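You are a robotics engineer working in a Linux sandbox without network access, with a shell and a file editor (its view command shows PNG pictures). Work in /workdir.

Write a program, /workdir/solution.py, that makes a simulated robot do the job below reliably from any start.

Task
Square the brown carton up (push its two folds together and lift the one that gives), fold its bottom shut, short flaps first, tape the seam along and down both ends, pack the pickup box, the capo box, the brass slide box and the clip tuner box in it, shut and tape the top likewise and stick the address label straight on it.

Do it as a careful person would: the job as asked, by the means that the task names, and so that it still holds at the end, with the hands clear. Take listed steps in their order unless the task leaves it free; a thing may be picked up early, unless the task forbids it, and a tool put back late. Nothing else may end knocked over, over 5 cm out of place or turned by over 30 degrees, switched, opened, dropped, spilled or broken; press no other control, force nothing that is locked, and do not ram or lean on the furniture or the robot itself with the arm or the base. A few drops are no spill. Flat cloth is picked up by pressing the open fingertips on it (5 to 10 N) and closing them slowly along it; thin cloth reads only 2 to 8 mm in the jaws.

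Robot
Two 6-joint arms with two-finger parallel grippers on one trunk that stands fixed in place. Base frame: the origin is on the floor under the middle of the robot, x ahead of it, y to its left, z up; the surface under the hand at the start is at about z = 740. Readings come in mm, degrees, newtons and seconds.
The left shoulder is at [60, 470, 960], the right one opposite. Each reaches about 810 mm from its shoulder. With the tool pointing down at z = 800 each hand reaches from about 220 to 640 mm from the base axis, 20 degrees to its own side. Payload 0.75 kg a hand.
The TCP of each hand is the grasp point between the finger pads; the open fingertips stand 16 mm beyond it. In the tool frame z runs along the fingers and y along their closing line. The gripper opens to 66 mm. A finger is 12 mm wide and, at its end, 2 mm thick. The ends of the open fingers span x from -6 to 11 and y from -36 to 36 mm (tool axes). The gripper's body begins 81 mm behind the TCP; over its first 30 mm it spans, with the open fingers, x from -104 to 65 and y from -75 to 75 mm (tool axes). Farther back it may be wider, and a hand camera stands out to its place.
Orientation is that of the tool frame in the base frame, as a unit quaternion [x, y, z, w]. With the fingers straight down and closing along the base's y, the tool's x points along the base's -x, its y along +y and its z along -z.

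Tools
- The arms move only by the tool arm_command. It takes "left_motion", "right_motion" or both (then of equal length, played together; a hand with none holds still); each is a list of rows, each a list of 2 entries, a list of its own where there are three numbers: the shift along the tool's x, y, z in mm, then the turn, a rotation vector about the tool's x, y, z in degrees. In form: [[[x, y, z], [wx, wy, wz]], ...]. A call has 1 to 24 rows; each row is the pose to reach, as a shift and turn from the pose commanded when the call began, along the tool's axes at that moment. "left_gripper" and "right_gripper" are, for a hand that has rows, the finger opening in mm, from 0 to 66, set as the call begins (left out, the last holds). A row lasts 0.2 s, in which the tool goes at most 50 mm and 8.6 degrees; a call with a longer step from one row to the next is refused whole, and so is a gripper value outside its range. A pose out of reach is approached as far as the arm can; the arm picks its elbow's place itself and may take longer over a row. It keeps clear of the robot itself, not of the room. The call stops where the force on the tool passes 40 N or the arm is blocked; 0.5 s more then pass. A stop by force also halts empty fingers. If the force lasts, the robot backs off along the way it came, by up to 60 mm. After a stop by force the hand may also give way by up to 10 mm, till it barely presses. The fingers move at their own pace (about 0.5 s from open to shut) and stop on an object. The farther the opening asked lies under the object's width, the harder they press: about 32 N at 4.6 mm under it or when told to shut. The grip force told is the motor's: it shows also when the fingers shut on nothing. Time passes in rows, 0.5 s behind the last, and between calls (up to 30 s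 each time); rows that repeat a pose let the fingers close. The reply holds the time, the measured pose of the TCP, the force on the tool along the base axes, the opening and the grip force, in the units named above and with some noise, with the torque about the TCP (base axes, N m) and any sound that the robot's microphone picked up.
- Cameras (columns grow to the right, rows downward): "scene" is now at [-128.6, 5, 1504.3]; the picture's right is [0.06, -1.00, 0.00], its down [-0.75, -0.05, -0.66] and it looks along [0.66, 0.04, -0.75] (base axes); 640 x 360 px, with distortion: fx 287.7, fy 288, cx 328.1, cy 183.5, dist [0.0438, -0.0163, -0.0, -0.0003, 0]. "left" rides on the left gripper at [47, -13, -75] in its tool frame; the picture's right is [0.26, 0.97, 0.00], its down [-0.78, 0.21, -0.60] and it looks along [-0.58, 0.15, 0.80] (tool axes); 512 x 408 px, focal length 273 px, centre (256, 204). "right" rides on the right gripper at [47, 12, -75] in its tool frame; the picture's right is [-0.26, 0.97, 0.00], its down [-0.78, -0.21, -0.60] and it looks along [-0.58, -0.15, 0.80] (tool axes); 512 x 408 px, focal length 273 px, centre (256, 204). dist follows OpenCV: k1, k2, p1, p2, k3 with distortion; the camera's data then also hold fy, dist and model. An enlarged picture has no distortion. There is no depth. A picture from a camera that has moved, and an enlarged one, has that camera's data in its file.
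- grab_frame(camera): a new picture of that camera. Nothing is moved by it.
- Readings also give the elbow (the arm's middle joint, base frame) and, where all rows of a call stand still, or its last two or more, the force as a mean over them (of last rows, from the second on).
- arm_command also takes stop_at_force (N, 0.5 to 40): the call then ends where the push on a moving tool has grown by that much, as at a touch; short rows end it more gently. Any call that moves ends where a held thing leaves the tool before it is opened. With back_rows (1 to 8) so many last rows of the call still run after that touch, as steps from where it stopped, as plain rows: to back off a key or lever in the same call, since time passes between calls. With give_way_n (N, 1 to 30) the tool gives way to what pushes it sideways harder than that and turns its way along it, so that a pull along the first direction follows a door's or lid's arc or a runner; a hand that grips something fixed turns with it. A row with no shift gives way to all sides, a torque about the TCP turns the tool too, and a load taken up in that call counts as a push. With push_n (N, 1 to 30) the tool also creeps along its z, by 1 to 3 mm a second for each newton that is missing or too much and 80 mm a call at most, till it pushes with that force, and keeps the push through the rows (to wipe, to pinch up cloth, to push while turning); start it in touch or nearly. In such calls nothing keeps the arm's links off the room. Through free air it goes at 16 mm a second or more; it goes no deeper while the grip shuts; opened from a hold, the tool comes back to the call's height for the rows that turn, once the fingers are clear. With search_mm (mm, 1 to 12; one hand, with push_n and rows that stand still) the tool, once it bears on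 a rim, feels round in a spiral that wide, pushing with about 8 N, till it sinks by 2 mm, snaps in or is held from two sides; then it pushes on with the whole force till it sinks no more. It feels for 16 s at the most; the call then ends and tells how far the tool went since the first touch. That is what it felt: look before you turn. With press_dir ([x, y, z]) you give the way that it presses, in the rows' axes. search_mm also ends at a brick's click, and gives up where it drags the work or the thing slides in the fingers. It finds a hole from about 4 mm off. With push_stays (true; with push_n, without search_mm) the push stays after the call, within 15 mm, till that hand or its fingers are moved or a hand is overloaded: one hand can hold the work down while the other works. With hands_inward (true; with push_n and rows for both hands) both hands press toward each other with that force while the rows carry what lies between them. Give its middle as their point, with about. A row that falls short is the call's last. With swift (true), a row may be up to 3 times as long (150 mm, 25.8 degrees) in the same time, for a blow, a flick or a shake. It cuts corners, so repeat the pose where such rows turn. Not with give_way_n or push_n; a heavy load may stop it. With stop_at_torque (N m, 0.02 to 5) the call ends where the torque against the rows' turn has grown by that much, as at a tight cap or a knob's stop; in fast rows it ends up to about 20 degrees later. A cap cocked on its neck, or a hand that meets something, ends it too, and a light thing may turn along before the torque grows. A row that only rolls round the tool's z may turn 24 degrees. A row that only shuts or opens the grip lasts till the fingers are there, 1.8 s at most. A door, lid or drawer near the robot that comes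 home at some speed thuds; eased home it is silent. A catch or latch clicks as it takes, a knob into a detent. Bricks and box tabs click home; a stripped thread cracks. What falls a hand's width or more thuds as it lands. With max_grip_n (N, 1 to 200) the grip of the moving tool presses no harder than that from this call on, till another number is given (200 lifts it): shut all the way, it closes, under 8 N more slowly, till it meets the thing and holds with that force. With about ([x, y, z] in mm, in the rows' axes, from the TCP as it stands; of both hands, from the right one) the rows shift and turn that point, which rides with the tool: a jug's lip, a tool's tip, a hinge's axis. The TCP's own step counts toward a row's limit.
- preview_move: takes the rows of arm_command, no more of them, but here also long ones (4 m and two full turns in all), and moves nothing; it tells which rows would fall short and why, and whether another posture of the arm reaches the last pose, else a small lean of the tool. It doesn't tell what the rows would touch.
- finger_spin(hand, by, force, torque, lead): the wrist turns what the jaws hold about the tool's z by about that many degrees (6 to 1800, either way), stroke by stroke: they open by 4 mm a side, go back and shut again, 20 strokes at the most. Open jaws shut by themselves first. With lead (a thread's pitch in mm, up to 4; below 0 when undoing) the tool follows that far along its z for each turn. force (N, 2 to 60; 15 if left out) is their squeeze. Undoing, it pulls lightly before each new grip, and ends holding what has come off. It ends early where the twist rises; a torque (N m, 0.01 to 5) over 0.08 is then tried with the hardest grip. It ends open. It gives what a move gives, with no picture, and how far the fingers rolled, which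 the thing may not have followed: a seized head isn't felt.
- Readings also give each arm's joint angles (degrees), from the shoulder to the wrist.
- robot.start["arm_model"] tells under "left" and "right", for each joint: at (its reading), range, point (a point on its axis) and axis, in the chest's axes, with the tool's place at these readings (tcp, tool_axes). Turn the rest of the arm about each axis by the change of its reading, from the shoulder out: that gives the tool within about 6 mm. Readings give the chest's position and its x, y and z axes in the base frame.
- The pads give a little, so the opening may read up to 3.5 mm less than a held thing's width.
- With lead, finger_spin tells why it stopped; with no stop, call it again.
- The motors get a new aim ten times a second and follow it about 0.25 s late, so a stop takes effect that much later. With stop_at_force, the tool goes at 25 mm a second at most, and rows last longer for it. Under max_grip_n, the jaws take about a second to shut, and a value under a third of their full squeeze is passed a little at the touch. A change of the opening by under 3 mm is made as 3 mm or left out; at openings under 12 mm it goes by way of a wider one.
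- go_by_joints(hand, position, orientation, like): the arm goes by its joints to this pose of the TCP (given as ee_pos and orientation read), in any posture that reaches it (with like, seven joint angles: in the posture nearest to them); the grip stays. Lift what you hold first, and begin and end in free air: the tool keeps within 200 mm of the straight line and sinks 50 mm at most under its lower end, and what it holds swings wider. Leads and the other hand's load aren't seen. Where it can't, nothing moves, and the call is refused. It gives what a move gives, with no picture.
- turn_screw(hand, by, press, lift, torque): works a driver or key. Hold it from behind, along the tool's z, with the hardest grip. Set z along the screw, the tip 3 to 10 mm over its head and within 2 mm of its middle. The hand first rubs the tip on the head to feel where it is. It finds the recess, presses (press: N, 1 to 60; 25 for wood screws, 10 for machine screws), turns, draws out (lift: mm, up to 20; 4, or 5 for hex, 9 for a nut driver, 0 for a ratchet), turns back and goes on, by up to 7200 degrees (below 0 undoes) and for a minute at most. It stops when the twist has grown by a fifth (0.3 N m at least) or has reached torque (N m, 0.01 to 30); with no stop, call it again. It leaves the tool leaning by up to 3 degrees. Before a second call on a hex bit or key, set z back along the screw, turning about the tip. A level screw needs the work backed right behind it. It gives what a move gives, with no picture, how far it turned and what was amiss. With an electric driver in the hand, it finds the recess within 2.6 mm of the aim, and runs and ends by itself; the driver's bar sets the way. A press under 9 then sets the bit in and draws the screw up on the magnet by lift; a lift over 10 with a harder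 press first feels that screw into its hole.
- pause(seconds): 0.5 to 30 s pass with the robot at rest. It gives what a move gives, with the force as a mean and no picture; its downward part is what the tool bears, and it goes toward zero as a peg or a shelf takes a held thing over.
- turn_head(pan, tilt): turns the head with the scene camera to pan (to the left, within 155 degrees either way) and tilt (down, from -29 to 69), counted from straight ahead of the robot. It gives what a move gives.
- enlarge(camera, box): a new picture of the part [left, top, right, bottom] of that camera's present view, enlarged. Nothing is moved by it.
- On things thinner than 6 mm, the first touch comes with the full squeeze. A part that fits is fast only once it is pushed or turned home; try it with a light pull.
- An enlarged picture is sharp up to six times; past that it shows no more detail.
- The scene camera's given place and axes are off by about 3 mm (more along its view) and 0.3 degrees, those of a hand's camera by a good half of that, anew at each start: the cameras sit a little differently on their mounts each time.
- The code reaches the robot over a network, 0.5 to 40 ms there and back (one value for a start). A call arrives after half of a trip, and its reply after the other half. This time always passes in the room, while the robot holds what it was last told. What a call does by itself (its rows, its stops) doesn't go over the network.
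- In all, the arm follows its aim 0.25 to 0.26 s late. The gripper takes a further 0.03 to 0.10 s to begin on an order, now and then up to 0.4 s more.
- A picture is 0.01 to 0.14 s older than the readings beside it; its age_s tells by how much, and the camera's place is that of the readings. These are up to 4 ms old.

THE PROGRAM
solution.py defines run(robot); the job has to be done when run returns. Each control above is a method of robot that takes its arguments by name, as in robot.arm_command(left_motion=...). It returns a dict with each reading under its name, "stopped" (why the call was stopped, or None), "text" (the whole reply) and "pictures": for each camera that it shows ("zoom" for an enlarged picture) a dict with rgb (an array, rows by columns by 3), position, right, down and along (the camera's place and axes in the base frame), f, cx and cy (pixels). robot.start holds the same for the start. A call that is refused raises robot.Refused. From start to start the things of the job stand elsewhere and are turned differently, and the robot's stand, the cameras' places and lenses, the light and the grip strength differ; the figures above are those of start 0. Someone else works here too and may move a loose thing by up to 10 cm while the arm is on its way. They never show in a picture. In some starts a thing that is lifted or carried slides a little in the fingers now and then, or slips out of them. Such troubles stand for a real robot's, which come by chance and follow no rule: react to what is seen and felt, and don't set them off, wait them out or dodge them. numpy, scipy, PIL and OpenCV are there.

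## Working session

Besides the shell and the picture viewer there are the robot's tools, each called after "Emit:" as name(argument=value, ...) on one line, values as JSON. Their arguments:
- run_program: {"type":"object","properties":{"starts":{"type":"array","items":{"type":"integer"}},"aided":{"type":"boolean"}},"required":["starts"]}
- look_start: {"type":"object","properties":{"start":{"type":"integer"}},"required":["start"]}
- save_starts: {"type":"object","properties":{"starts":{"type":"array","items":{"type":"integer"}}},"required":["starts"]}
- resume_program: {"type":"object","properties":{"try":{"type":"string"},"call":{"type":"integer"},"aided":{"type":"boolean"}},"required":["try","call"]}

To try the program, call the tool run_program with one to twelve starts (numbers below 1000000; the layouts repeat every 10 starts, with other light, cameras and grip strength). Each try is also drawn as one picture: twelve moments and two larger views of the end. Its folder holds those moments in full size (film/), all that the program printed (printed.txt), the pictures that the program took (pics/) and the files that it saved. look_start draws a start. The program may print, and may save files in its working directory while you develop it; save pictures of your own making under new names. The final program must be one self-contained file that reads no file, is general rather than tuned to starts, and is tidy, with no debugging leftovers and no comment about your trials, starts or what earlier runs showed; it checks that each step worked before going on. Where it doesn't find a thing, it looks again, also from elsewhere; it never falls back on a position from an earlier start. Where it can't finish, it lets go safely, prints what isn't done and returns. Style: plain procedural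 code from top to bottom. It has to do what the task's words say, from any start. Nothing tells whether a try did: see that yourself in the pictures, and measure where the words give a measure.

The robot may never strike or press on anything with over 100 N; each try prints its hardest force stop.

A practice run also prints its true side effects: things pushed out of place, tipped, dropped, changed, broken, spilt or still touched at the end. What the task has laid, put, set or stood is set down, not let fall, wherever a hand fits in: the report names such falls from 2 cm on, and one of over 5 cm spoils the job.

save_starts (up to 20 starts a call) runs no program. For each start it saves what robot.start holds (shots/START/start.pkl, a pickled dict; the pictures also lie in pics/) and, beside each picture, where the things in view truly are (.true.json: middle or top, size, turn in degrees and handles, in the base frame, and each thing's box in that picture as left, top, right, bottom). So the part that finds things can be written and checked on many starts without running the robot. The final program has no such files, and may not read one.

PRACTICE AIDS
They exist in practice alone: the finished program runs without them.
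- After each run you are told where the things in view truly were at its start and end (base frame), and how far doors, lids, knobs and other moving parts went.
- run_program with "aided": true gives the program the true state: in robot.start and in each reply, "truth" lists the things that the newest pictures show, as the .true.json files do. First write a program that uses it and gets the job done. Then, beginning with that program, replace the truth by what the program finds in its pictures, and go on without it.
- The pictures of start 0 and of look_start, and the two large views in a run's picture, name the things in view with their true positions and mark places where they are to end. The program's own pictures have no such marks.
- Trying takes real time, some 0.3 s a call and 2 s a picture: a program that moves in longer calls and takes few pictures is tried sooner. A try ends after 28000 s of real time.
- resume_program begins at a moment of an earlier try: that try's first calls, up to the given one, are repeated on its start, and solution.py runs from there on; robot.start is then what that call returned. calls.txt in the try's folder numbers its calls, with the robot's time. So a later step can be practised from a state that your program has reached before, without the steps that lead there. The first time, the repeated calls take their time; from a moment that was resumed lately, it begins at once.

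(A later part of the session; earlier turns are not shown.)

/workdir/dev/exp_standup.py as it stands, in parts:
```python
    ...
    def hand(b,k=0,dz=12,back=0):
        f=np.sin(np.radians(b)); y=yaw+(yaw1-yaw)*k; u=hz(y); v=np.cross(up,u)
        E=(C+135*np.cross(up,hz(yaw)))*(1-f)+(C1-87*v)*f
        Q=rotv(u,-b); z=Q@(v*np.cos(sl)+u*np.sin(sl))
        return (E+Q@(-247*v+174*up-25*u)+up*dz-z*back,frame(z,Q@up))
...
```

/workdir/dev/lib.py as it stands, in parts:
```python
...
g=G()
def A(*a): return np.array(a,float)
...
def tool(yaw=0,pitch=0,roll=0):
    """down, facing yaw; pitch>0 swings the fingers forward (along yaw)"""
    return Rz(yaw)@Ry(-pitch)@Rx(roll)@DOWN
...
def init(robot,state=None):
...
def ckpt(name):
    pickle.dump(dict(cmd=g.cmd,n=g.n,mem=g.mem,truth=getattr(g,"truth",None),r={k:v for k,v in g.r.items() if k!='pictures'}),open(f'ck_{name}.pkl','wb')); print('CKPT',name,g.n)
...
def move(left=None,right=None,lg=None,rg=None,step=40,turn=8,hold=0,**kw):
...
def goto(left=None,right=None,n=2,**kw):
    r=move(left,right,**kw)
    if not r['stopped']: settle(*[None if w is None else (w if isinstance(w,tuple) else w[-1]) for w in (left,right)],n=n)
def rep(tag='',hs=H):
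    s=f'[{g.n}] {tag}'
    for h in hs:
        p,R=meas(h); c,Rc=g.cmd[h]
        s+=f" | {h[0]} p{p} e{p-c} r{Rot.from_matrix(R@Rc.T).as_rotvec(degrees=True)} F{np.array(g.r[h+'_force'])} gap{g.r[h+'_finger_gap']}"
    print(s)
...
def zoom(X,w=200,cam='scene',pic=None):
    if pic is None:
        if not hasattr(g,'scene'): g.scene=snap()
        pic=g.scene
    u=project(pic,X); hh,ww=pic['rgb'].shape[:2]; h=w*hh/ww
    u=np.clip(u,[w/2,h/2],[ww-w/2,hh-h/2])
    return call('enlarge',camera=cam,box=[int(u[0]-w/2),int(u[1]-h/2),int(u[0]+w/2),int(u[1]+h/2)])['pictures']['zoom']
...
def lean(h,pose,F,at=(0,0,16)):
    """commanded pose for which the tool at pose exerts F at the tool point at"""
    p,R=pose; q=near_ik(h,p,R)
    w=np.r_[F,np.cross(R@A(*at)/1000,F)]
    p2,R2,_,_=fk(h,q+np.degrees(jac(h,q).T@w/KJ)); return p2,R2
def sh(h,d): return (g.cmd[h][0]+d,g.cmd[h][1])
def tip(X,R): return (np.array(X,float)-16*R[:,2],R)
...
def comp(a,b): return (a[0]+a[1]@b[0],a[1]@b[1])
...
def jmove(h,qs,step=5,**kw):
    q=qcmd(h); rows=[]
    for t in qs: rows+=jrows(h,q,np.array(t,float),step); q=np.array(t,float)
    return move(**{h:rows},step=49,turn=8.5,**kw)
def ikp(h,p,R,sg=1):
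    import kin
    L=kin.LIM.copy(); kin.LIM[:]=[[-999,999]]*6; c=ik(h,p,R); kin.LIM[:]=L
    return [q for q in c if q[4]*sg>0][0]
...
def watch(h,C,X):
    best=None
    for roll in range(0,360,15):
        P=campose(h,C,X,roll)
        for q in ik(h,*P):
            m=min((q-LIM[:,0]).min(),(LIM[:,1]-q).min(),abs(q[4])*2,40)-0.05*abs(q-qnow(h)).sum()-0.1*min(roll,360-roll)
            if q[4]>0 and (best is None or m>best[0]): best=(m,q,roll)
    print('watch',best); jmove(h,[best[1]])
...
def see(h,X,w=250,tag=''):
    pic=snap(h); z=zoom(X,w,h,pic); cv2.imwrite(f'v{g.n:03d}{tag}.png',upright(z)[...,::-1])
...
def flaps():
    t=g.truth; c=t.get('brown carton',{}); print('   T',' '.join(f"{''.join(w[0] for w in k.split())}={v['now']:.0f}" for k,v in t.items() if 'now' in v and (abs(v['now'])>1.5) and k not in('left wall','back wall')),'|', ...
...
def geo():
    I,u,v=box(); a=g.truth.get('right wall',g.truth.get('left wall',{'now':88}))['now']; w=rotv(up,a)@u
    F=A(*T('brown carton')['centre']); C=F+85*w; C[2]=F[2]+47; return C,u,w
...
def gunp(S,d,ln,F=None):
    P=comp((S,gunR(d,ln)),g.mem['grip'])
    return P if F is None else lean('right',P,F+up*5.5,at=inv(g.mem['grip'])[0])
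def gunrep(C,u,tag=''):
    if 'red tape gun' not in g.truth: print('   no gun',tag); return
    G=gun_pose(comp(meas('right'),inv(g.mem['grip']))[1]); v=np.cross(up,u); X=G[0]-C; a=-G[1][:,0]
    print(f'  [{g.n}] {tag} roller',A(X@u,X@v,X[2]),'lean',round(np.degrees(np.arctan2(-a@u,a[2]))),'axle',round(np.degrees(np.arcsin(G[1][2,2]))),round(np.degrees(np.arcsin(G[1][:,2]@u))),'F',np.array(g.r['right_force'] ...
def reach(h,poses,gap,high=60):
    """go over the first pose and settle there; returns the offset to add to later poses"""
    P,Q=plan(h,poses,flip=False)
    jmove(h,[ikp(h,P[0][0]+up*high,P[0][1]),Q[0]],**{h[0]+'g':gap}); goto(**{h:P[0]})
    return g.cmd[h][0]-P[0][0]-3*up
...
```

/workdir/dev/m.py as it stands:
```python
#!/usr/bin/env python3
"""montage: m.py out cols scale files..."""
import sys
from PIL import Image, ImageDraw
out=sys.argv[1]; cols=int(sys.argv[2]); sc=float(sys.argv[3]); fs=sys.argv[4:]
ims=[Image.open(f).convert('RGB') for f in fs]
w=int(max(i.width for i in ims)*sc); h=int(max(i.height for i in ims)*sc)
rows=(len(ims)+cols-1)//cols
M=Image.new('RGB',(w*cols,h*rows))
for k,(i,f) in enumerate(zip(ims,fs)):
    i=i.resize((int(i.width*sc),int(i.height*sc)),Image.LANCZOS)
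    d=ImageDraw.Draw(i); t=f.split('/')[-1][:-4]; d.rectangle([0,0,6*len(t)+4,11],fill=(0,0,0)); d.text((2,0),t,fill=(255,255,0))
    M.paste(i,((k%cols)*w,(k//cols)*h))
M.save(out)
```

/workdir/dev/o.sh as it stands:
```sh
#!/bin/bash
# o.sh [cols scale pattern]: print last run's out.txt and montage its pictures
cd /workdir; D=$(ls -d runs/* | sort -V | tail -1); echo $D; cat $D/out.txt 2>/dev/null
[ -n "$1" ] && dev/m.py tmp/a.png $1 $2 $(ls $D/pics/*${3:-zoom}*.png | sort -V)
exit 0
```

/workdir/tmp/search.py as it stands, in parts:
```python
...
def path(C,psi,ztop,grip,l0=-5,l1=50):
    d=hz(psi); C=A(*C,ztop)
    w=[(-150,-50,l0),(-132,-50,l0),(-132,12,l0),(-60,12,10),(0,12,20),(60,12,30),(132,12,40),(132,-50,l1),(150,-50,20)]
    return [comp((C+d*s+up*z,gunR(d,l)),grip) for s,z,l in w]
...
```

```bash
cd /workdir; dev/o.sh 4 0.7 '[mt].' | cut -c1-250; D=$(ls -d runs/* | sort -V | tail -1); dev/m.py tmp/a.png 4 0.7 $(ls $D/pics/*zoom.png | tail -4) $(ls $D/pics/*right.png | tail -4)
```

```text
runs/048_start0
  [223]  roller [161.3   4.8 -48.8] lean -11 axle 0 -3 F [-1.3 -0.4 -3.6]
   T lbf=90 bbf=90 fbf=90 rbf=90 ftf=-2 rw=88 | [351.0, -190.0, 876.0] -37.0 90
       ['brown carton', 'pickup box', 'inside', 'capo box', 'brass slide box', 'clip tuner box', 'red tape gun']
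off [ 7.2 -1.2 -3.7]
  [226] touch roller [137.7   7.6 -58.2] lean -11 axle 0 -4 F [17.1 -2.1 -1. ]
   T lbf=90 bbf=90 fbf=90 rbf=90 rw=88 | [351.0, -190.0, 876.0] -38.0 90
       ['brown carton', 'pickup box', 'inside', 'capo box', 'brass slide box', 'clip tuner box', 'address label', 'red tape gun']
  NOTE heard : rip
  [229] up roller [137.4   8.2 -25.8] lean -11 axle -1 -3 F [ 4.3 -4.5 -9. ]
   T lbf=90 bbf=90 fbf=90 rbf=90 ftf=-2 | [351.0, -190.0, 876.0] -38.0 90
       ['brown carton', 'pickup box', 'inside', 'capo box', 'brass slide box', 'clip tuner box', 'address label', 'red tape gun']
  NOTE heard : rip
  [232] edge roller [125.8  14.5  12. ] lean 36 axle -3 2 F [7.7 5.5 0. ]
   T lbf=90 bbf=90 fbf=90 rbf=90 ftf=-2 | [351.0, -190.0, 876.0] -37.0 90
       ['brown carton', 'pickup box', 'inside', 'capo box', 'brass slide box', 'clip tuner box', 'address label', 'red tape gun']
  [235] top roller [69.1 19.6 14.2] lean 36 axle -4 2 F [ 3.9  2.9 -1.4]
   T lbf=90 bbf=90 fbf=90 rbf=90 ftf=-2 rw=88 | [351.0, -190.0, 876.0] -38.0 90
       ['brown carton', 'pickup box', 'inside', 'capo box', 'brass slide box', 'clip tuner box', 'address label', 'red tape gun']
CKPT top 236ls: cannot access 'runs/048_start0/pics/*[mt].*.png': No such file or directory
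Traceback (most recent call last):
  File "/workdir/dev/m.py", line 7, in <module>
    w=int(max(i.width for i in ims)*sc); h=int(max(i.height for i in ims)*sc)
          ~~~^^^^^^^^^^^^^^^^^^^^^^
ValueError: max() iterable argument is empty
```

View /workdir/tmp/a.png

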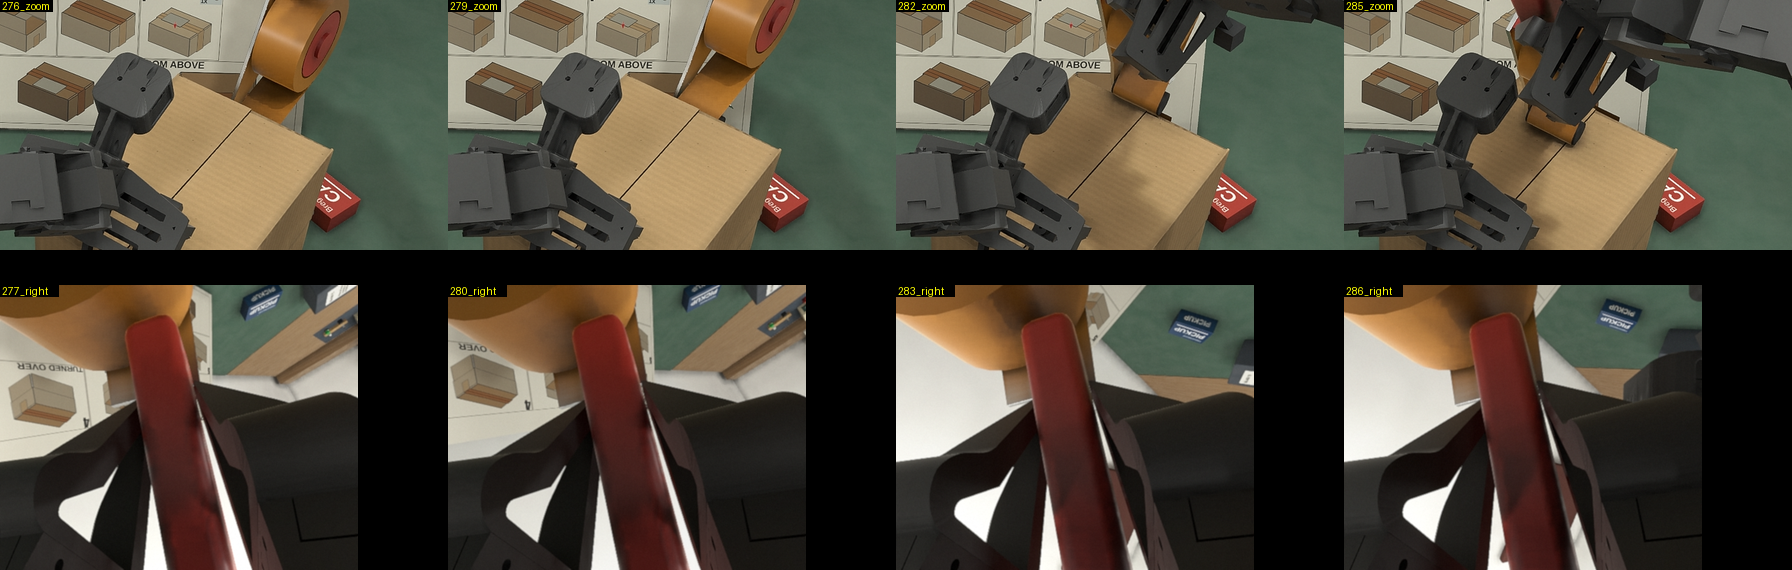

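```bash
cd /workdir; D=runs/048_start0; dev/m.py tmp/a.png 2 1.3 $D/pics/282_zoom.png $D/pics/285_zoom.png; ls $D/film; tail -16 $D/calls.txt | cut -c1-200
```

```text
00_226s.png
01_226s.png
02_239s.png
03_239s.png
04_239s.png
05_256s.png
06_256s.png
07_262s.png
08_262s.png
09_262s.png
10_274s.png
11_274s.png
221 261.5 s enlarge
222 261.5 s grab_frame
223 261.6 s enlarge
224 261.6 s grab_frame
225 264.0 s arm_command
226 264.0 s enlarge
227 264.1 s grab_frame
228 266.0 s arm_command
229 266.0 s enlarge
230 266.1 s grab_frame
231 271.4 s arm_command
232 271.4 s enlarge
233 271.5 s grab_frame
234 273.6 s arm_command
235 273.7 s enlarge
236 273.7 s grab_frame
```

View /workdir/tmp/a.png

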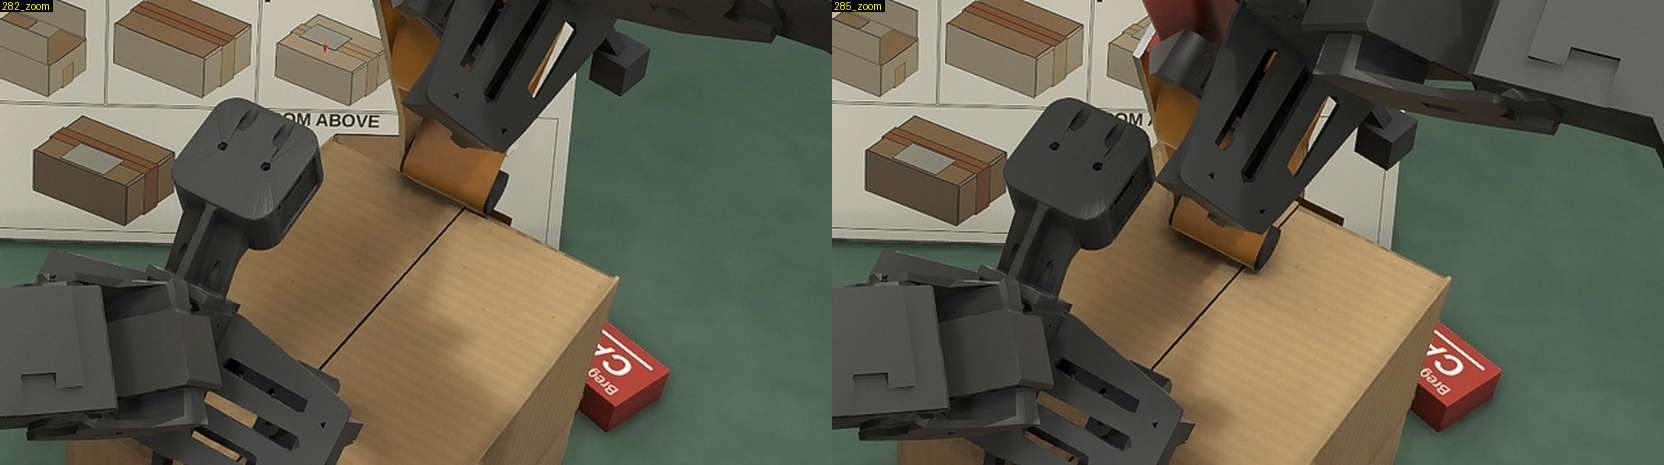

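View /workdir/runs/048_start0/film.png

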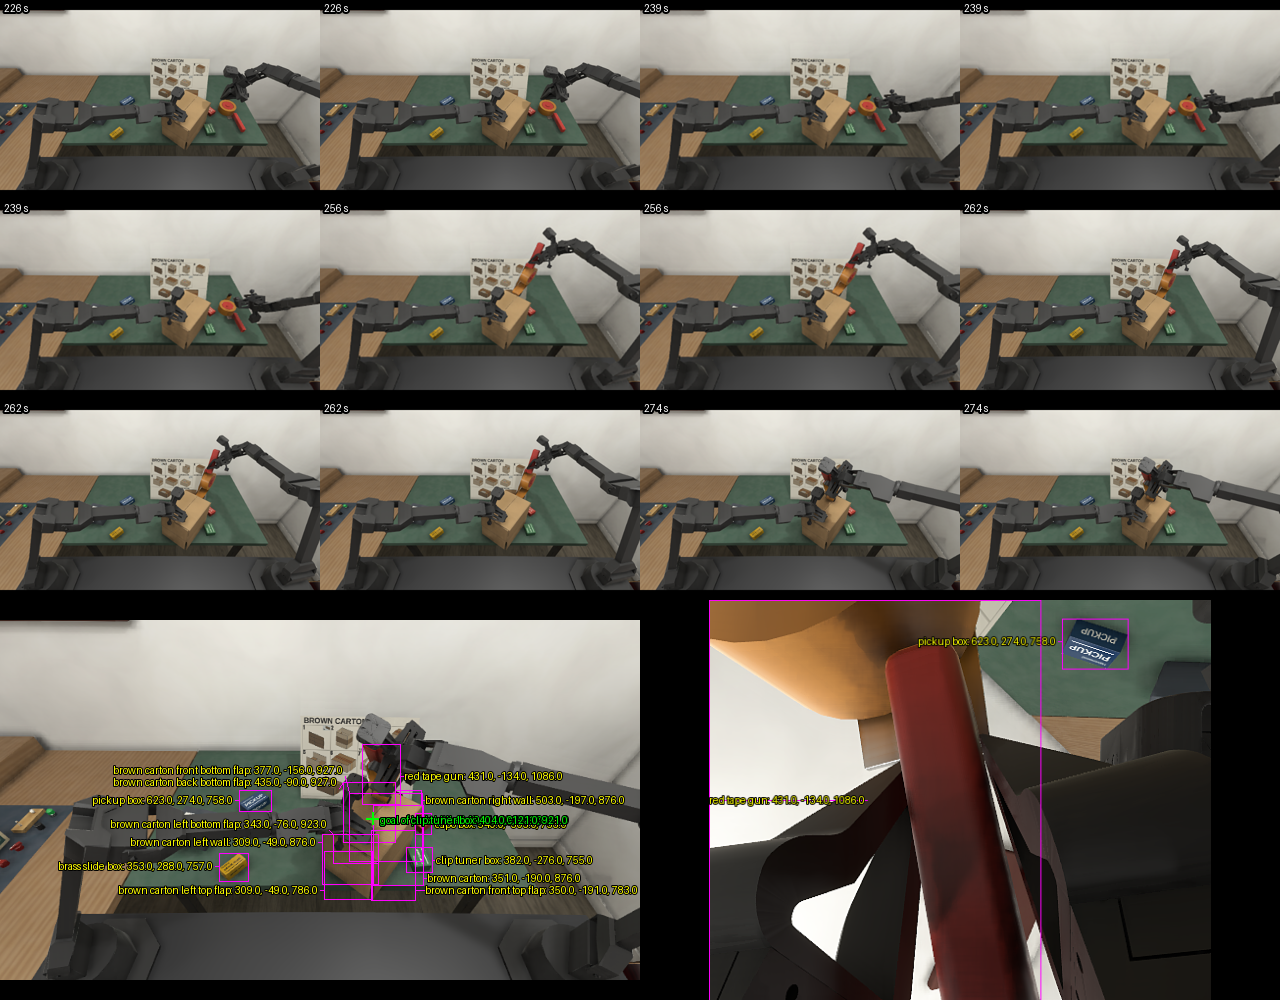

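```bash
cd /workdir; cat >> dev/lib.py <<'EOF'
def putgun():
    G=g.mem['gun0']; P=comp(G,g.mem['grip']); q=ikp('right',*P)
    qa=ikp('right',P[0]+up*90,P[1]); qa[3:]=q[3:]
    qb=ikp('right',P[0]+up*220,P[1]); qb[3:]=q[3:]
    jmove('right',[qb,qa],step=4); goto(right=(P[0]+up*35,P[1]),n=1); move(right=sh('right',-up*30),step=8,hold=1); move(rg=66,hold=3); move(right=sh('right',up*30)); jmove('right',[qa,qb])
EOF
cat > solution.py <<'EOF'
import sys; sys.path.insert(0,'/workdir/dev')
from lib import *
def run(robot):
    global C,u
    init(robot,'/workdir/runs/048_start0/ck_top.pkl'); C,u=g.mem['C']; v=np.cross(up,u)
    move(right=sh('right',up*40+u*60)); zoom(C+110*u,60)
    move(right=sh('right',up*40+u*100-v*60)); zoom(C+110*u,60)
    putgun()
    X=C+122*u-up*20
    watch('right',X+u*130-v*110+up*90,X); see('right',X,200)
    watch('right',X+u*20-v*150+up*50,X); see('right',X,200)
EOF
python3 dev/dry.py runs/048_start0/ck_top.pkl
```

```text
watch (np.float64(9.839061576137691), array([  11.1,   23.2,   83.1,   28.8,   67.3, -126.4]), 165)
watch (np.float64(21.823702538140438), array([  4.8,  29.2,  98.5,  68.3,  79.4, -52.2]), 255)
!! jump right [  1.  -12.9 129.7 172.8  31.4   4.4] [   0.4  -13.1  130.7   -3.3  -31.1 -174.7] call 243
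!! jump right [  0.4   7.2 140.7 174.2  30.4   2.9] [   0.4    7.   140.7   -3.3  -31.1 -174.7] call 252
dry ok
```

Emit:
resume_program(try="048_start0", call=236, aided=true)

```text
start 0: the program crashed; ended at 294 s after 13 calls; force stops 0; side effects: parcel back bottom is still touched; parcel front bottom is still touched; picture: runs/049_start0/film.png
truly, at the start (base frame, mm): brown carton middle [452.0, 88.0, 742.0], turned -81.0 degrees; pickup box middle [623.0, 274.0, 758.0], turned -42.0 degrees; brown carton inside top [408.0, 81.0, 828.0], turned -81.0 degrees; capo box middle [549.0, -303.0, 753.0], turned 36.0 degrees; brass slide box middle [365.0, 306.0, 757.0], turned -17.0 degrees; clip tuner box middle [388.0, -270.0, 755.0], turned 7.0 degrees; address label middle [459.0, 448.0, 815.0], turned -105.0 degrees; brown carton back bottom flap middle [385.0, -94.0, 752.0], turned to 0.0 degrees (shut 90.0, open 0.0); brown carton left bottom flap middle [358.0, 109.0, 749.0], turned to 0.0 degrees (shut 90.0, open 0.0); brown carton front bottom flap middle [359.0, 74.0, 742.0], turned to 0.0 degrees (shut 90.0, open 0.0); brown carton left wall middle [447.0, 123.0, 749.0], turned to 2.0 degrees (shut 90.0, open 0.0); brown carton back wall middle [477.0, -80.0, 752.0], turned to 178.0 degrees (shut 90.0, open 0.0); label feeder middle [484.0, 441.0, 777.0], turned -105.0 degrees; brown carton left top flap middle [536.0, 136.0, 749.0], turned to 0.0 degrees (shut 90.0, open 0.0); brown carton front top flap middle [545.0, 102.0, 742.0], turned to 0.0 degrees (shut 90.0, open 0.0); brown carton back top flap middle [570.0, -66.0, 752.0], turned to 0.0 degrees (shut 90.0, open 0.0)
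truly, at the end (base frame, mm): brown carton middle [351.0, -190.0, 876.0], turned -38.0 degrees; pickup box middle [623.0, 274.0, 758.0], turned -42.0 degrees; brown carton inside top [404.0, -121.0, 921.0], turned -38.0 degrees; capo box middle [549.0, -303.0, 753.0], turned 36.0 degrees; brass slide box middle [353.0, 288.0, 757.0], turned -40.0 degrees; clip tuner box middle [382.0, -276.0, 755.0], turned 8.0 degrees; brown carton left bottom flap middle [343.0, -76.0, 923.0], turned to 90.0 degrees (shut 90.0, open 0.0); brown carton back bottom flap middle [435.0, -90.0, 927.0], turned to 90.3 degrees (shut 90.0, open 0.0); red tape gun middle [499.0, -427.0, 769.0], turned 4.0 degrees; brown carton left wall middle [309.0, -49.0, 876.0], turned to 88.0 degrees (shut 90.0, open 0.0); brown carton front bottom flap middle [377.0, -156.0, 927.0], turned to 90.0 degrees (shut 90.0, open 0.0); brown carton back wall middle [461.0, -56.0, 876.0], turned to 92.0 degrees (shut 90.0, open 0.0); brown carton right bottom flap middle [469.0, -170.0, 923.0], turned to 90.0 degrees (shut 90.0, open 0.0); brown carton left top flap middle [309.0, -49.0, 786.0], turned to 0.0 degrees (shut 90.0, open 0.0); brown carton front top flap middle [350.0, -191.0, 783.0], turned to -1.6 degrees (shut 90.0, open 0.0); brown carton right wall middle [503.0, -197.0, 876.0], turned to 88.0 degrees (shut 90.0, open 0.0)
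truly, parts that move: brown carton back bottom flap turns from 90 (shut) to 0 (open) degrees: 0 at the start, 0 to 90.3 on the way, 90.3 at the end; brown carton left bottom flap turns from 90 (shut) to 0 (open) degrees: 0 at the start, 0 to 90 on the way, 90 at the end; brown carton front bottom flap turns from 90 (shut) to 0 (open) degrees: 0 at the start, 0 to 90.1 on the way, 90 at the end; brown carton left wall turns from 90 (shut) to 0 (open) degrees: 2 at the start, 2 to 88 on the way, 88 at the end; brown carton back wall turns from 90 (shut) to 0 (open) degrees: 178 at the start, 92 to 178 on the way, 92 at the end; brown carton left top flap turns from 90 (shut) to 0 (open) degrees: 0 at the start, 0 to 0 on the way, 0 at the end; brown carton front top flap turns from 90 (shut) to 0 (open) degrees: 0 at the start, -1.8 to 0 on the way, -1.6 at the end; brown carton back top flap turns from 90 (shut) to 0 (open) degrees: 0 at the start, 0 to 0 on the way, 0 at the end
Traceback (most recent call last):
  File "solution.py", line 8, in run
    putgun()
    ~~~~~~^^
  File "/workdir/dev/lib.py", line 303, in putgun
    jmove('right',[qb,qa],step=4); goto(right=(P[0]+up*35,P[1]),n=1); move(right=sh('right',-up*30),step=8,hold=1); move(rg=66,hold=3); move(right=sh('right',up*30)); jmove('right',[qa,qb])
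                                                                                                                                                                       ~~~~~^^^^^^^^^^^^^^^^^
  File "/workdir/dev/lib.py", line 172, in jmove
    for t in qs: rows+=jrows(h,q,np.array(t,float),step); q=np.array(t,float)
                       ~~~~~^^^^^^^^^^^^^^^^^^^^^^^^^^^^
  File "/workdir/dev/lib.py", line 168, in jrows
    n=max(1,int(np.ceil(max(abs(q1-q0).max(),abs((q1-q0)[:3]).max()*1.5)/step)))
                                ~~^~~
TypeError: unsupported operand type(s) for -: 'float' and 'NoneType'
```

```bash
cd /workdir; dev/o.sh | cut -c1-250; D=$(ls -d runs/* | sort -V | tail -1); dev/m.py tmp/a.png 2 1 $(ls $D/pics/*zoom.png | tail -4 | head -2) $D/v*.png
```

```text
runs/049_start0
  NOTE heard : snapTraceback (most recent call last):
  File "/workdir/dev/m.py", line 6, in <module>
    ims=[Image.open(f).convert('RGB') for f in fs]
         ~~~~~~~~~~^^^
    fp = builtins.open(filename, "rb")
FileNotFoundError: [Errno 2] No such file or directory: 'runs/049_start0/v*.png'
```

View /workdir/tmp/a.png

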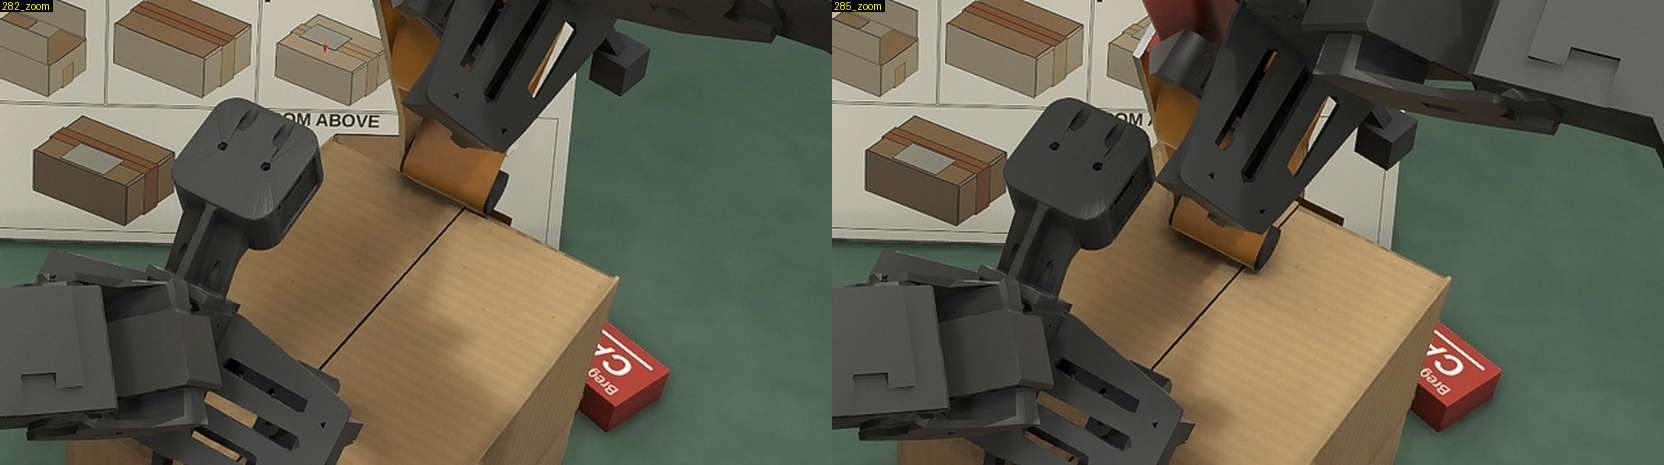

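```bash
cd /workdir; D=$(ls -d runs/* | sort -V | tail -1); ls $D/pics; dev/m.py tmp/a.png 2 1 $(ls $D/pics/*zoom.png | tail -2) $(ls $D/film/*.png | tail -1); tail -14 $D/calls.txt
```

```text
288_right.json
288_right.png
290_scene.json
290_scene.png
291_zoom.json
291_zoom.png
293_zoom.json
293_zoom.png
236 273.7 s grab_frame
237 274.7 s arm_command
238 274.7 s grab_frame
239 274.7 s enlarge
240 276.1 s arm_command
241 276.1 s enlarge
242 281.5 s arm_command
243 286.8 s arm_command
244 288.3 s arm_command
245 289.5 s arm_command
246 290.2 s arm_command
247 291.7 s arm_command
248 293.5 s arm_command
249 294.2 s arm_command
```

View /workdir/tmp/a.png

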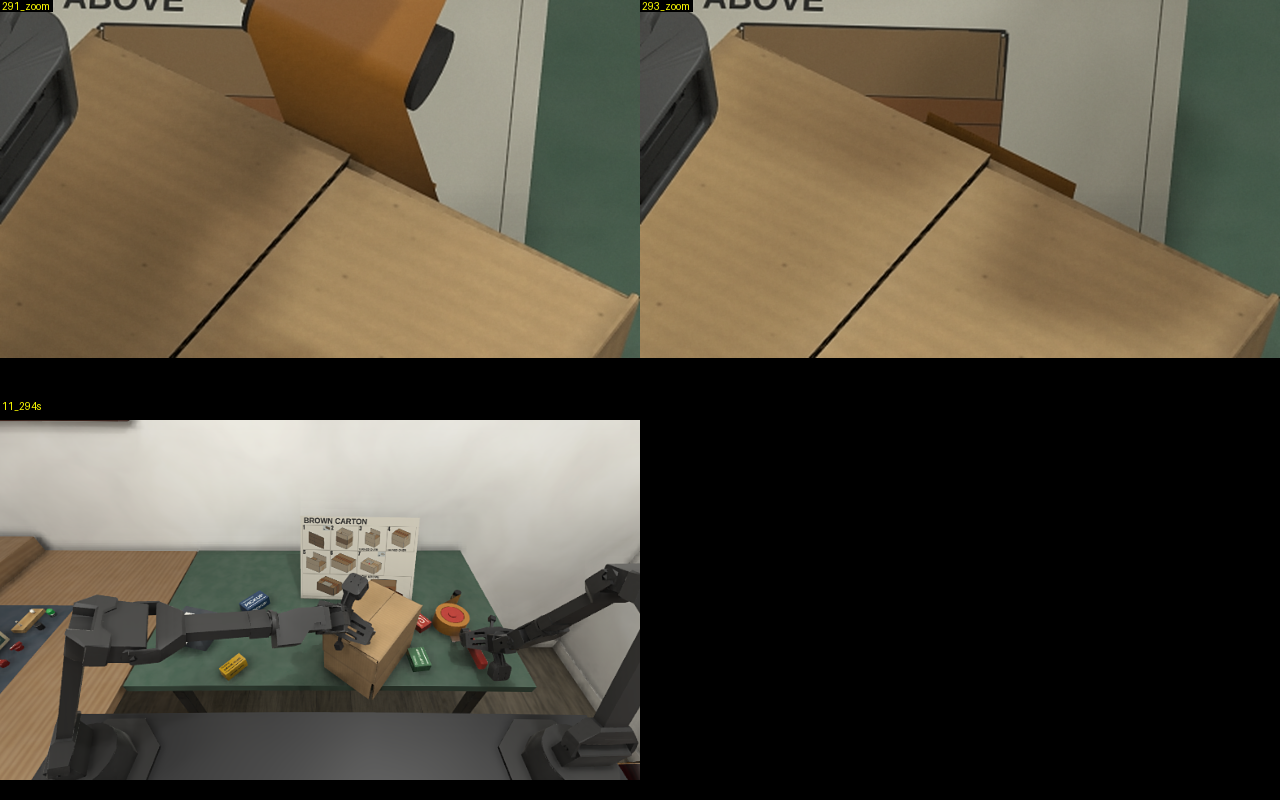

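```bash
cd /workdir
cat > solution.py <<'EOF'
import sys; sys.path.insert(0,'/workdir/dev')
from lib import *
def look(tag=''):
    zoom(A(440,-140,930),130); gunrep(C,u,tag); flaps()
def run(robot):
    global C,u
    init(robot,'/workdir/runs/048_start0/ck_top.pkl'); C,u=g.mem['C']; v=np.cross(up,u); look()
    off=A(7.2,-1.2,-3.7)-v*17
    def P(x,z,ln,F): p,R=gunp(C+u*x+up*z,-u,ln,F); return (p+off,R)
    move(right=[sh('right',up*20),P(115,25,30,0*u),P(115,12,30,-6*up)],step=10,hold=1); look('back')
    move(right=P(115,12,30,-13*up),step=8,hold=1); look('hard')
    move(right=P(80,12,30,-13*up),step=8,hold=1); look('80')
    move(left=[sh('left',up*30-u*30),sh('left',up*60-u*150+v*100)]); look('left gone'); ckpt('free')
    move(right=P(40,12,45,-13*up),step=8,turn=3,hold=1); look('40')
    move(right=P(0,12,60,-13*up),step=8,turn=3,hold=1); look('0')
    move(right=P(-40,12,70,-13*up),step=8,turn=3,hold=1); look('-40')
EOF
python3 dev/dry.py runs/048_start0/ck_top.pkl
```

```text
dry ok
```

Emit:
resume_program(try="048_start0", call=236, aided=true)

```text
start 0: the program ran to its end; ended at 290 s after 16 calls; force stops 0; side effects: parcel gun is still touched; picture: runs/050_start0/film.png
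truly, at the start (base frame, mm): brown carton middle [452.0, 88.0, 742.0], turned -81.0 degrees; pickup box middle [623.0, 274.0, 758.0], turned -42.0 degrees; brown carton inside top [408.0, 81.0, 828.0], turned -81.0 degrees; capo box middle [549.0, -303.0, 753.0], turned 36.0 degrees; brass slide box middle [365.0, 306.0, 757.0], turned -17.0 degrees; clip tuner box middle [388.0, -270.0, 755.0], turned 7.0 degrees; address label middle [459.0, 448.0, 815.0], turned -105.0 degrees; brown carton back bottom flap middle [385.0, -94.0, 752.0], turned to 0.0 degrees (shut 90.0, open 0.0); brown carton left bottom flap middle [358.0, 109.0, 749.0], turned to 0.0 degrees (shut 90.0, open 0.0); brown carton front bottom flap middle [359.0, 74.0, 742.0], turned to 0.0 degrees (shut 90.0, open 0.0); brown carton left wall middle [447.0, 123.0, 749.0], turned to 2.0 degrees (shut 90.0, open 0.0); brown carton back wall middle [477.0, -80.0, 752.0], turned to 178.0 degrees (shut 90.0, open 0.0); label feeder middle [484.0, 441.0, 777.0], turned -105.0 degrees; brown carton left top flap middle [536.0, 136.0, 749.0], turned to 0.0 degrees (shut 90.0, open 0.0); brown carton front top flap middle [545.0, 102.0, 742.0], turned to 0.0 degrees (shut 90.0, open 0.0); brown carton back top flap middle [570.0, -66.0, 752.0], turned to 0.0 degrees (shut 90.0, open 0.0)
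truly, at the end (base frame, mm): brown carton middle [342.0, -182.0, 876.0], turned -38.0 degrees; pickup box middle [623.0, 274.0, 758.0], turned -42.0 degrees; brown carton inside top [395.0, -113.0, 921.0], turned -38.0 degrees; capo box middle [549.0, -303.0, 753.0], turned 36.0 degrees; brass slide box middle [353.0, 288.0, 757.0], turned -40.0 degrees; clip tuner box middle [382.0, -276.0, 755.0], turned 8.0 degrees; address label middle [459.0, 448.0, 815.0], turned -105.0 degrees; red tape gun middle [267.0, -33.0, 1034.0], turned -31.0 degrees; brown carton left bottom flap middle [334.0, -68.0, 923.0], turned to 90.0 degrees (shut 90.0, open 0.0); brown carton left wall middle [301.0, -40.0, 876.0], turned to 88.0 degrees (shut 90.0, open 0.0); brown carton back bottom flap middle [426.0, -83.0, 927.0], turned to 90.2 degrees (shut 90.0, open 0.0); brown carton front bottom flap middle [368.0, -148.0, 927.0], turned to 90.3 degrees (shut 90.0, open 0.0); brown carton left top flap middle [301.0, -40.0, 786.0], turned to 0.0 degrees (shut 90.0, open 0.0); brown carton back wall middle [453.0, -48.0, 876.0], turned to 92.0 degrees (shut 90.0, open 0.0); brown carton right bottom flap middle [460.0, -162.0, 923.0], turned to 90.0 degrees (shut 90.0, open 0.0); brown carton front top flap middle [342.0, -181.0, 783.0], turned to 0.6 degrees (shut 90.0, open 0.0)
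truly, parts that move: brown carton back bottom flap turns from 90 (shut) to 0 (open) degrees: 0 at the start, 0 to 90.3 on the way, 90.2 at the end; brown carton left bottom flap turns from 90 (shut) to 0 (open) degrees: 0 at the start, 0 to 90 on the way, 90 at the end; brown carton front bottom flap turns from 90 (shut) to 0 (open) degrees: 0 at the start, 0 to 90.3 on the way, 90.3 at the end; brown carton left wall turns from 90 (shut) to 0 (open) degrees: 2 at the start, 2 to 88 on the way, 88 at the end; brown carton back wall turns from 90 (shut) to 0 (open) degrees: 178 at the start, 92 to 178 on the way, 92 at the end; brown carton left top flap turns from 90 (shut) to 0 (open) degrees: 0 at the start, 0 to 0 on the way, 0 at the end; brown carton front top flap turns from 90 (shut) to 0 (open) degrees: 0 at the start, -1.6 to 0.6 on the way, 0.6 at the end; brown carton back top flap turns from 90 (shut) to 0 (open) degrees: 0 at the start, 0 to 0 on the way, 0 at the end
```

```bash
cd /workdir; dev/o.sh 3 0.7 | cut -c1-250
```

```text
runs/050_start0
  [238]  roller [69.1 19.6 14.2] lean 36 axle -4 2 F [ 3.9  2.9 -1.4]
   T lbf=90 bbf=90 fbf=90 rbf=90 ftf=-2 rw=88 | [351.0, -190.0, 876.0] -38.0 90
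  [240] back roller [109.3  -1.4  13.4] lean 30 axle -4 1 F [3.6 3.6 0.6]
   T lbf=90 bbf=90 fbf=90 rbf=90 ftf=-2 rw=88 | [351.0, -190.0, 876.0] -38.0 90
  NOTE heard : rip
  [242] hard roller [109.3  -1.4  13.4] lean 30 axle -4 1 F [-0.1  1.7  3.3]
   T lbf=90 bbf=90 fbf=90 rbf=90 ftf=-2 rw=88 | [351.0, -190.0, 876.0] -38.0 90
  NOTE heard : rip
  [244] 80 roller [79.5 -0.1 13.4] lean 30 axle -4 1 F [6.7 4.7 6.4]
   T lbf=90 bbf=90 fbf=90 rbf=90 ftf=-2 rw=88 | [351.0, -190.0, 876.0] -38.0 90
  [246] left gone roller [75.5  1.  13.4] lean 30 axle -4 2 F [3.4 4.  7.3]
   T lbf=90 fbf=90 bbf=90 rbf=90 rw=88 | [343.0, -180.0, 876.0] -38.0 90
CKPT free 246
  NOTE heard : rip
  [248] 40 roller [29.2  3.9 14.8] lean 44 axle -5 2 F [ 0.7 -1.2  4.2]
   T lbf=90 fbf=90 bbf=90 rbf=90 rw=88 | [342.0, -182.0, 876.0] -38.0 90
  NOTE heard : rip, rip
  [250] 0 roller [-5.9  3.8 14.3] lean 61 axle -4 4 F [ 0.3 -8.3  2.8]
   T lbf=90 fbf=90 bbf=90 rbf=90 rw=88 | [342.0, -182.0, 876.0] -38.0 90
  NOTE heard : rip
  [252] -40 roller [-47.6   5.3  12.9] lean 71 axle -4 4 F [ 1.8 -8.1  3.7]
   T lbf=90 bbf=90 fbf=90 rbf=90 rw=88 | [342.0, -182.0, 876.0] -38.0 90
```

View /workdir/tmp/a.png

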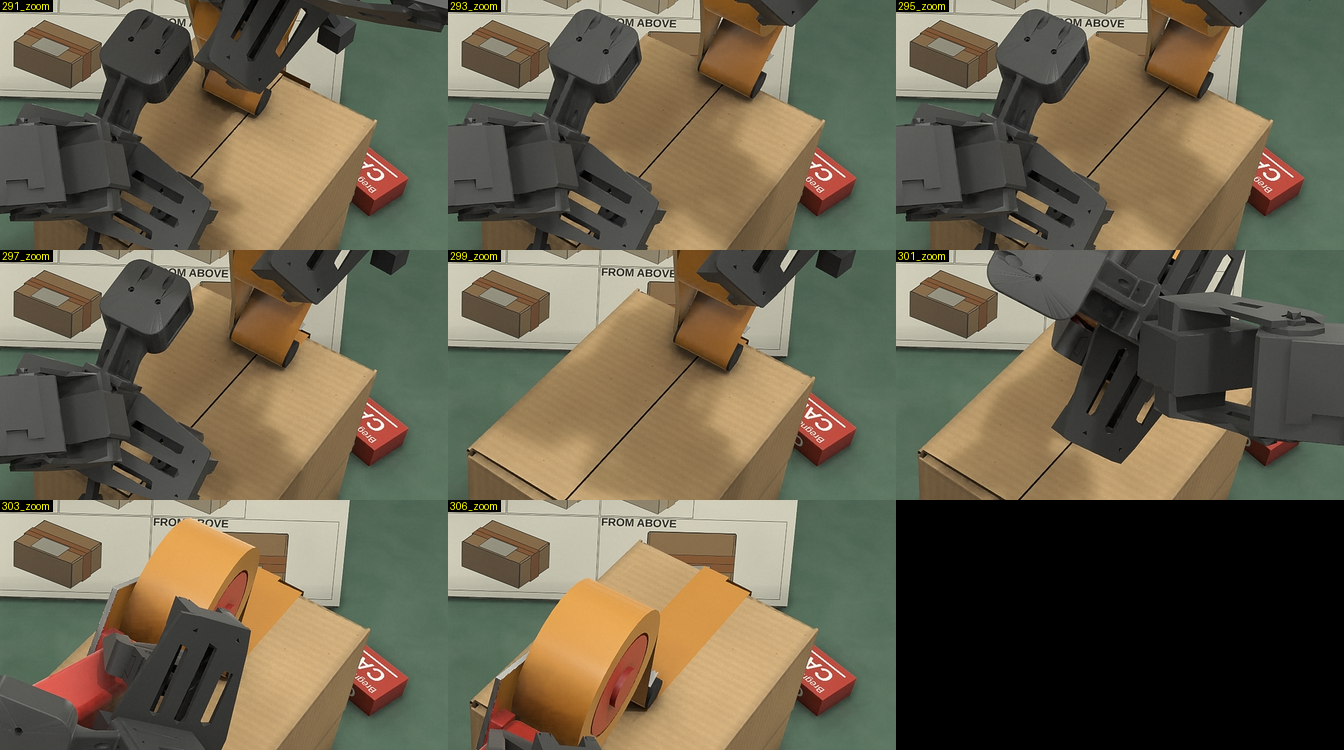

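```bash
cd /workdir
cat > solution.py <<'EOF'
import sys; sys.path.insert(0,'/workdir/dev')
from lib import *
def look(tag=''):
    zoom(A(320,-60,920),150); gunrep(C,u,tag); flaps()
def run(robot):
    global C,u
    init(robot,'/workdir/runs/050_start0/ck_free.pkl'); look(); C,u,v=geo(); C[2]=928; v=np.cross(up,u); g.mem['C']=(C,u)
    off=A(7.2,-1.2,-3.7)-v*19
    def P(x,z,ln,F): p,R=gunp(C+u*x+up*z,-u,ln,F); return (p+off,R)
    move(right=[P(20,12,45,-13*up),P(-105,12,55,-13*up)],step=10,turn=3,hold=1); look('end')
    R=tool(-90,45); o=reach('left',[tip(C+20*u+55*v+up*40,R)],0)
    move(left=lean('left',tip(C+20*u+55*v+o,R),-12*up),step=10,hold=1); look('anchor'); rep('',['left']); ckpt('anchor')
    move(right=P(-122,12,58,-11*up),step=6,hold=1); look('edge')
    move(right=[P(-122-12*np.sin(a),12*np.cos(a),60,9*(u*np.sin(a)-up*np.cos(a))+np.sin(2*a)*(-u-up)*4) for a in np.radians([30,60,90])],step=5,hold=1); look('round')
    move(right=P(-134,-55,60,8*u),step=6,hold=1); look('down'); ckpt('down')
    for l in (45,35,25): move(right=P(-134,-55,l,8*u),turn=3,hold=1); look(str(l))
    move(right=P(-160,-70,25,0*u),step=10,hold=1); look('out')
    move(right=P(-200,0,25,0*u),step=10,hold=1); look('out2')
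EOF
python3 dev/dry.py runs/050_start0/ck_free.pkl
```

```text
grep: out.txt: No such file or directory
Traceback (most recent call last):
  File "/workdir/dev/dry.py", line 34, in <module>
    try: runpy.run_path('/workdir/solution.py')['run'](Fake()); builtins.print('dry ok')
         ~~~~~~~~~~~~~~~~~~~~~~~~~~~~~~~~~~~~~~~~~~~~~^^^^^^^^
  File "/workdir/solution.py", line 7, in run
    init(robot,'/workdir/runs/050_start0/ck_free.pkl'); look(); C,u,v=geo(); C[2]=928; v=np.cross(up,u); g.mem['C']=(C,u)
                                                        ~~~~^^
  File "/workdir/solution.py", line 4, in look
    zoom(A(320,-60,920),150); gunrep(C,u,tag); flaps()
                                     ^
NameError: name 'C' is not defined
```

Emit:
resume_program(try="050_start0", call=246, aided=true)

```text
start 0: the program crashed; ended at 282 s after 2 calls; force stops 0; side effects: parcel gun is still touched; picture: runs/051_start0/film.png
truly, at the start (base frame, mm): brown carton middle [452.0, 88.0, 742.0], turned -81.0 degrees; pickup box middle [623.0, 274.0, 758.0], turned -42.0 degrees; brown carton inside top [408.0, 81.0, 828.0], turned -81.0 degrees; capo box middle [549.0, -303.0, 753.0], turned 36.0 degrees; brass slide box middle [365.0, 306.0, 757.0], turned -17.0 degrees; clip tuner box middle [388.0, -270.0, 755.0], turned 7.0 degrees; address label middle [459.0, 448.0, 815.0], turned -105.0 degrees; brown carton back bottom flap middle [385.0, -94.0, 752.0], turned to 0.0 degrees (shut 90.0, open 0.0); brown carton left bottom flap middle [358.0, 109.0, 749.0], turned to 0.0 degrees (shut 90.0, open 0.0); brown carton front bottom flap middle [359.0, 74.0, 742.0], turned to 0.0 degrees (shut 90.0, open 0.0); brown carton left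 wall middle [447.0, 123.0, 749.0], turned to 2.0 degrees (shut 90.0, open 0.0); brown carton back wall middle [477.0, -80.0, 752.0], turned to 178.0 degrees (shut 90.0, open 0.0); label feeder middle [484.0, 441.0, 777.0], turned -105.0 degrees; brown carton left top flap middle [536.0, 136.0, 749.0], turned to 0.0 degrees (shut 90.0, open 0.0); brown carton front top flap middle [545.0, 102.0, 742.0], turned to 0.0 degrees (shut 90.0, open 0.0); brown carton back top flap middle [570.0, -66.0, 752.0], turned to 0.0 degrees (shut 90.0, open 0.0)
truly, at the end (base frame, mm): brown carton middle [343.0, -180.0, 876.0], turned -38.0 degrees; pickup box middle [623.0, 274.0, 758.0], turned -42.0 degrees; brown carton inside top [397.0, -111.0, 921.0], turned -38.0 degrees; capo box middle [549.0, -303.0, 753.0], turned 36.0 degrees; brass slide box middle [353.0, 288.0, 757.0], turned -40.0 degrees; clip tuner box middle [382.0, -276.0, 755.0], turned 8.0 degrees; address label middle [459.0, 448.0, 815.0], turned -105.0 degrees; red tape gun middle [438.0, -162.0, 1089.0], turned -28.0 degrees; brown carton left wall middle [303.0, -38.0, 876.0], turned to 88.0 degrees (shut 90.0, open 0.0); brown carton left bottom flap middle [336.0, -66.0, 923.0], turned to 90.0 degrees (shut 90.0, open 0.0); brown carton front bottom flap middle [370.0, -145.0, 927.0], turned to 90.3 degrees (shut 90.0, open 0.0); brown carton back bottom flap middle [428.0, -80.0, 927.0], turned to 90.3 degrees (shut 90.0, open 0.0); brown carton right bottom flap middle [462.0, -160.0, 923.0], turned to 90.0 degrees (shut 90.0, open 0.0); brown carton left top flap middle [303.0, -38.0, 786.0], turned to 0.0 degrees (shut 90.0, open 0.0); brown carton back wall middle [455.0, -46.0, 876.0], turned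 to 92.0 degrees (shut 90.0, open 0.0); brown carton right wall middle [495.0, -188.0, 876.0], turned to 88.0 degrees (shut 90.0, open 0.0)
truly, parts that move: brown carton back bottom flap turns from 90 (shut) to 0 (open) degrees: 0 at the start, 0 to 90.3 on the way, 90.3 at the end; brown carton left bottom flap turns from 90 (shut) to 0 (open) degrees: 0 at the start, 0 to 90 on the way, 90 at the end; brown carton front bottom flap turns from 90 (shut) to 0 (open) degrees: 0 at the start, 0 to 90.3 on the way, 90.3 at the end; brown carton left wall turns from 90 (shut) to 0 (open) degrees: 2 at the start, 2 to 88 on the way, 88 at the end; brown carton back wall turns from 90 (shut) to 0 (open) degrees: 178 at the start, 92 to 178 on the way, 92 at the end; brown carton left top flap turns from 90 (shut) to 0 (open) degrees: 0 at the start, 0 to 0 on the way, 0 at the end; brown carton front top flap turns from 90 (shut) to 0 (open) degrees: 0 at the start, -1.6 to 0 on the way, -1.3 at the end; brown carton back top flap turns from 90 (shut) to 0 (open) degrees: 0 at the start, 0 to 0 on the way, 0 at the end
Traceback (most recent call last):
  File "solution.py", line 7, in run
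    init(robot,'/workdir/runs/050_start0/ck_free.pkl'); look(); C,u,v=geo(); C[2]=928; v=np.cross(up,u); g.mem['C']=(C,u)
                                                        ~~~~^^
  File "solution.py", line 4, in look
    zoom(A(320,-60,920),150); gunrep(C,u,tag); flaps()
                                     ^
NameError: name 'C' is not defined
```

```bash
cd /workdir; dev/o.sh 4 0.65 | cut -c1-250
```

```text
runs/051_start0
```

View /workdir/tmp/a.png

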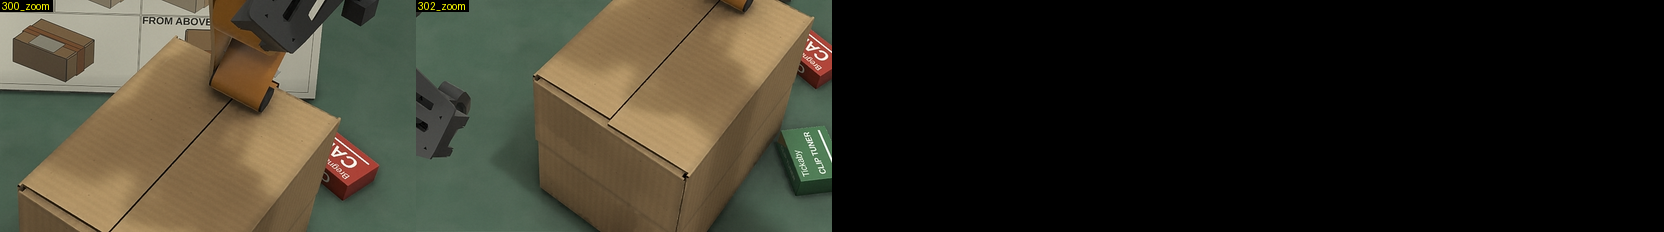

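```bash
cd /workdir; sed -i "s/ck_free.pkl'); look(); C,u,v=geo()/ck_free.pkl'); C,u=g.mem['C']; look(); C,u,v=geo()/" solution.py; python3 dev/dry.py runs/050_start0/ck_free.pkl
```

```text
plan left 15.0 [ 46.   46.1  44.7  35.1  58.7 -54.3] [ 46.   46.1  44.7  35.1  58.7 -54.3]
dry ok
```

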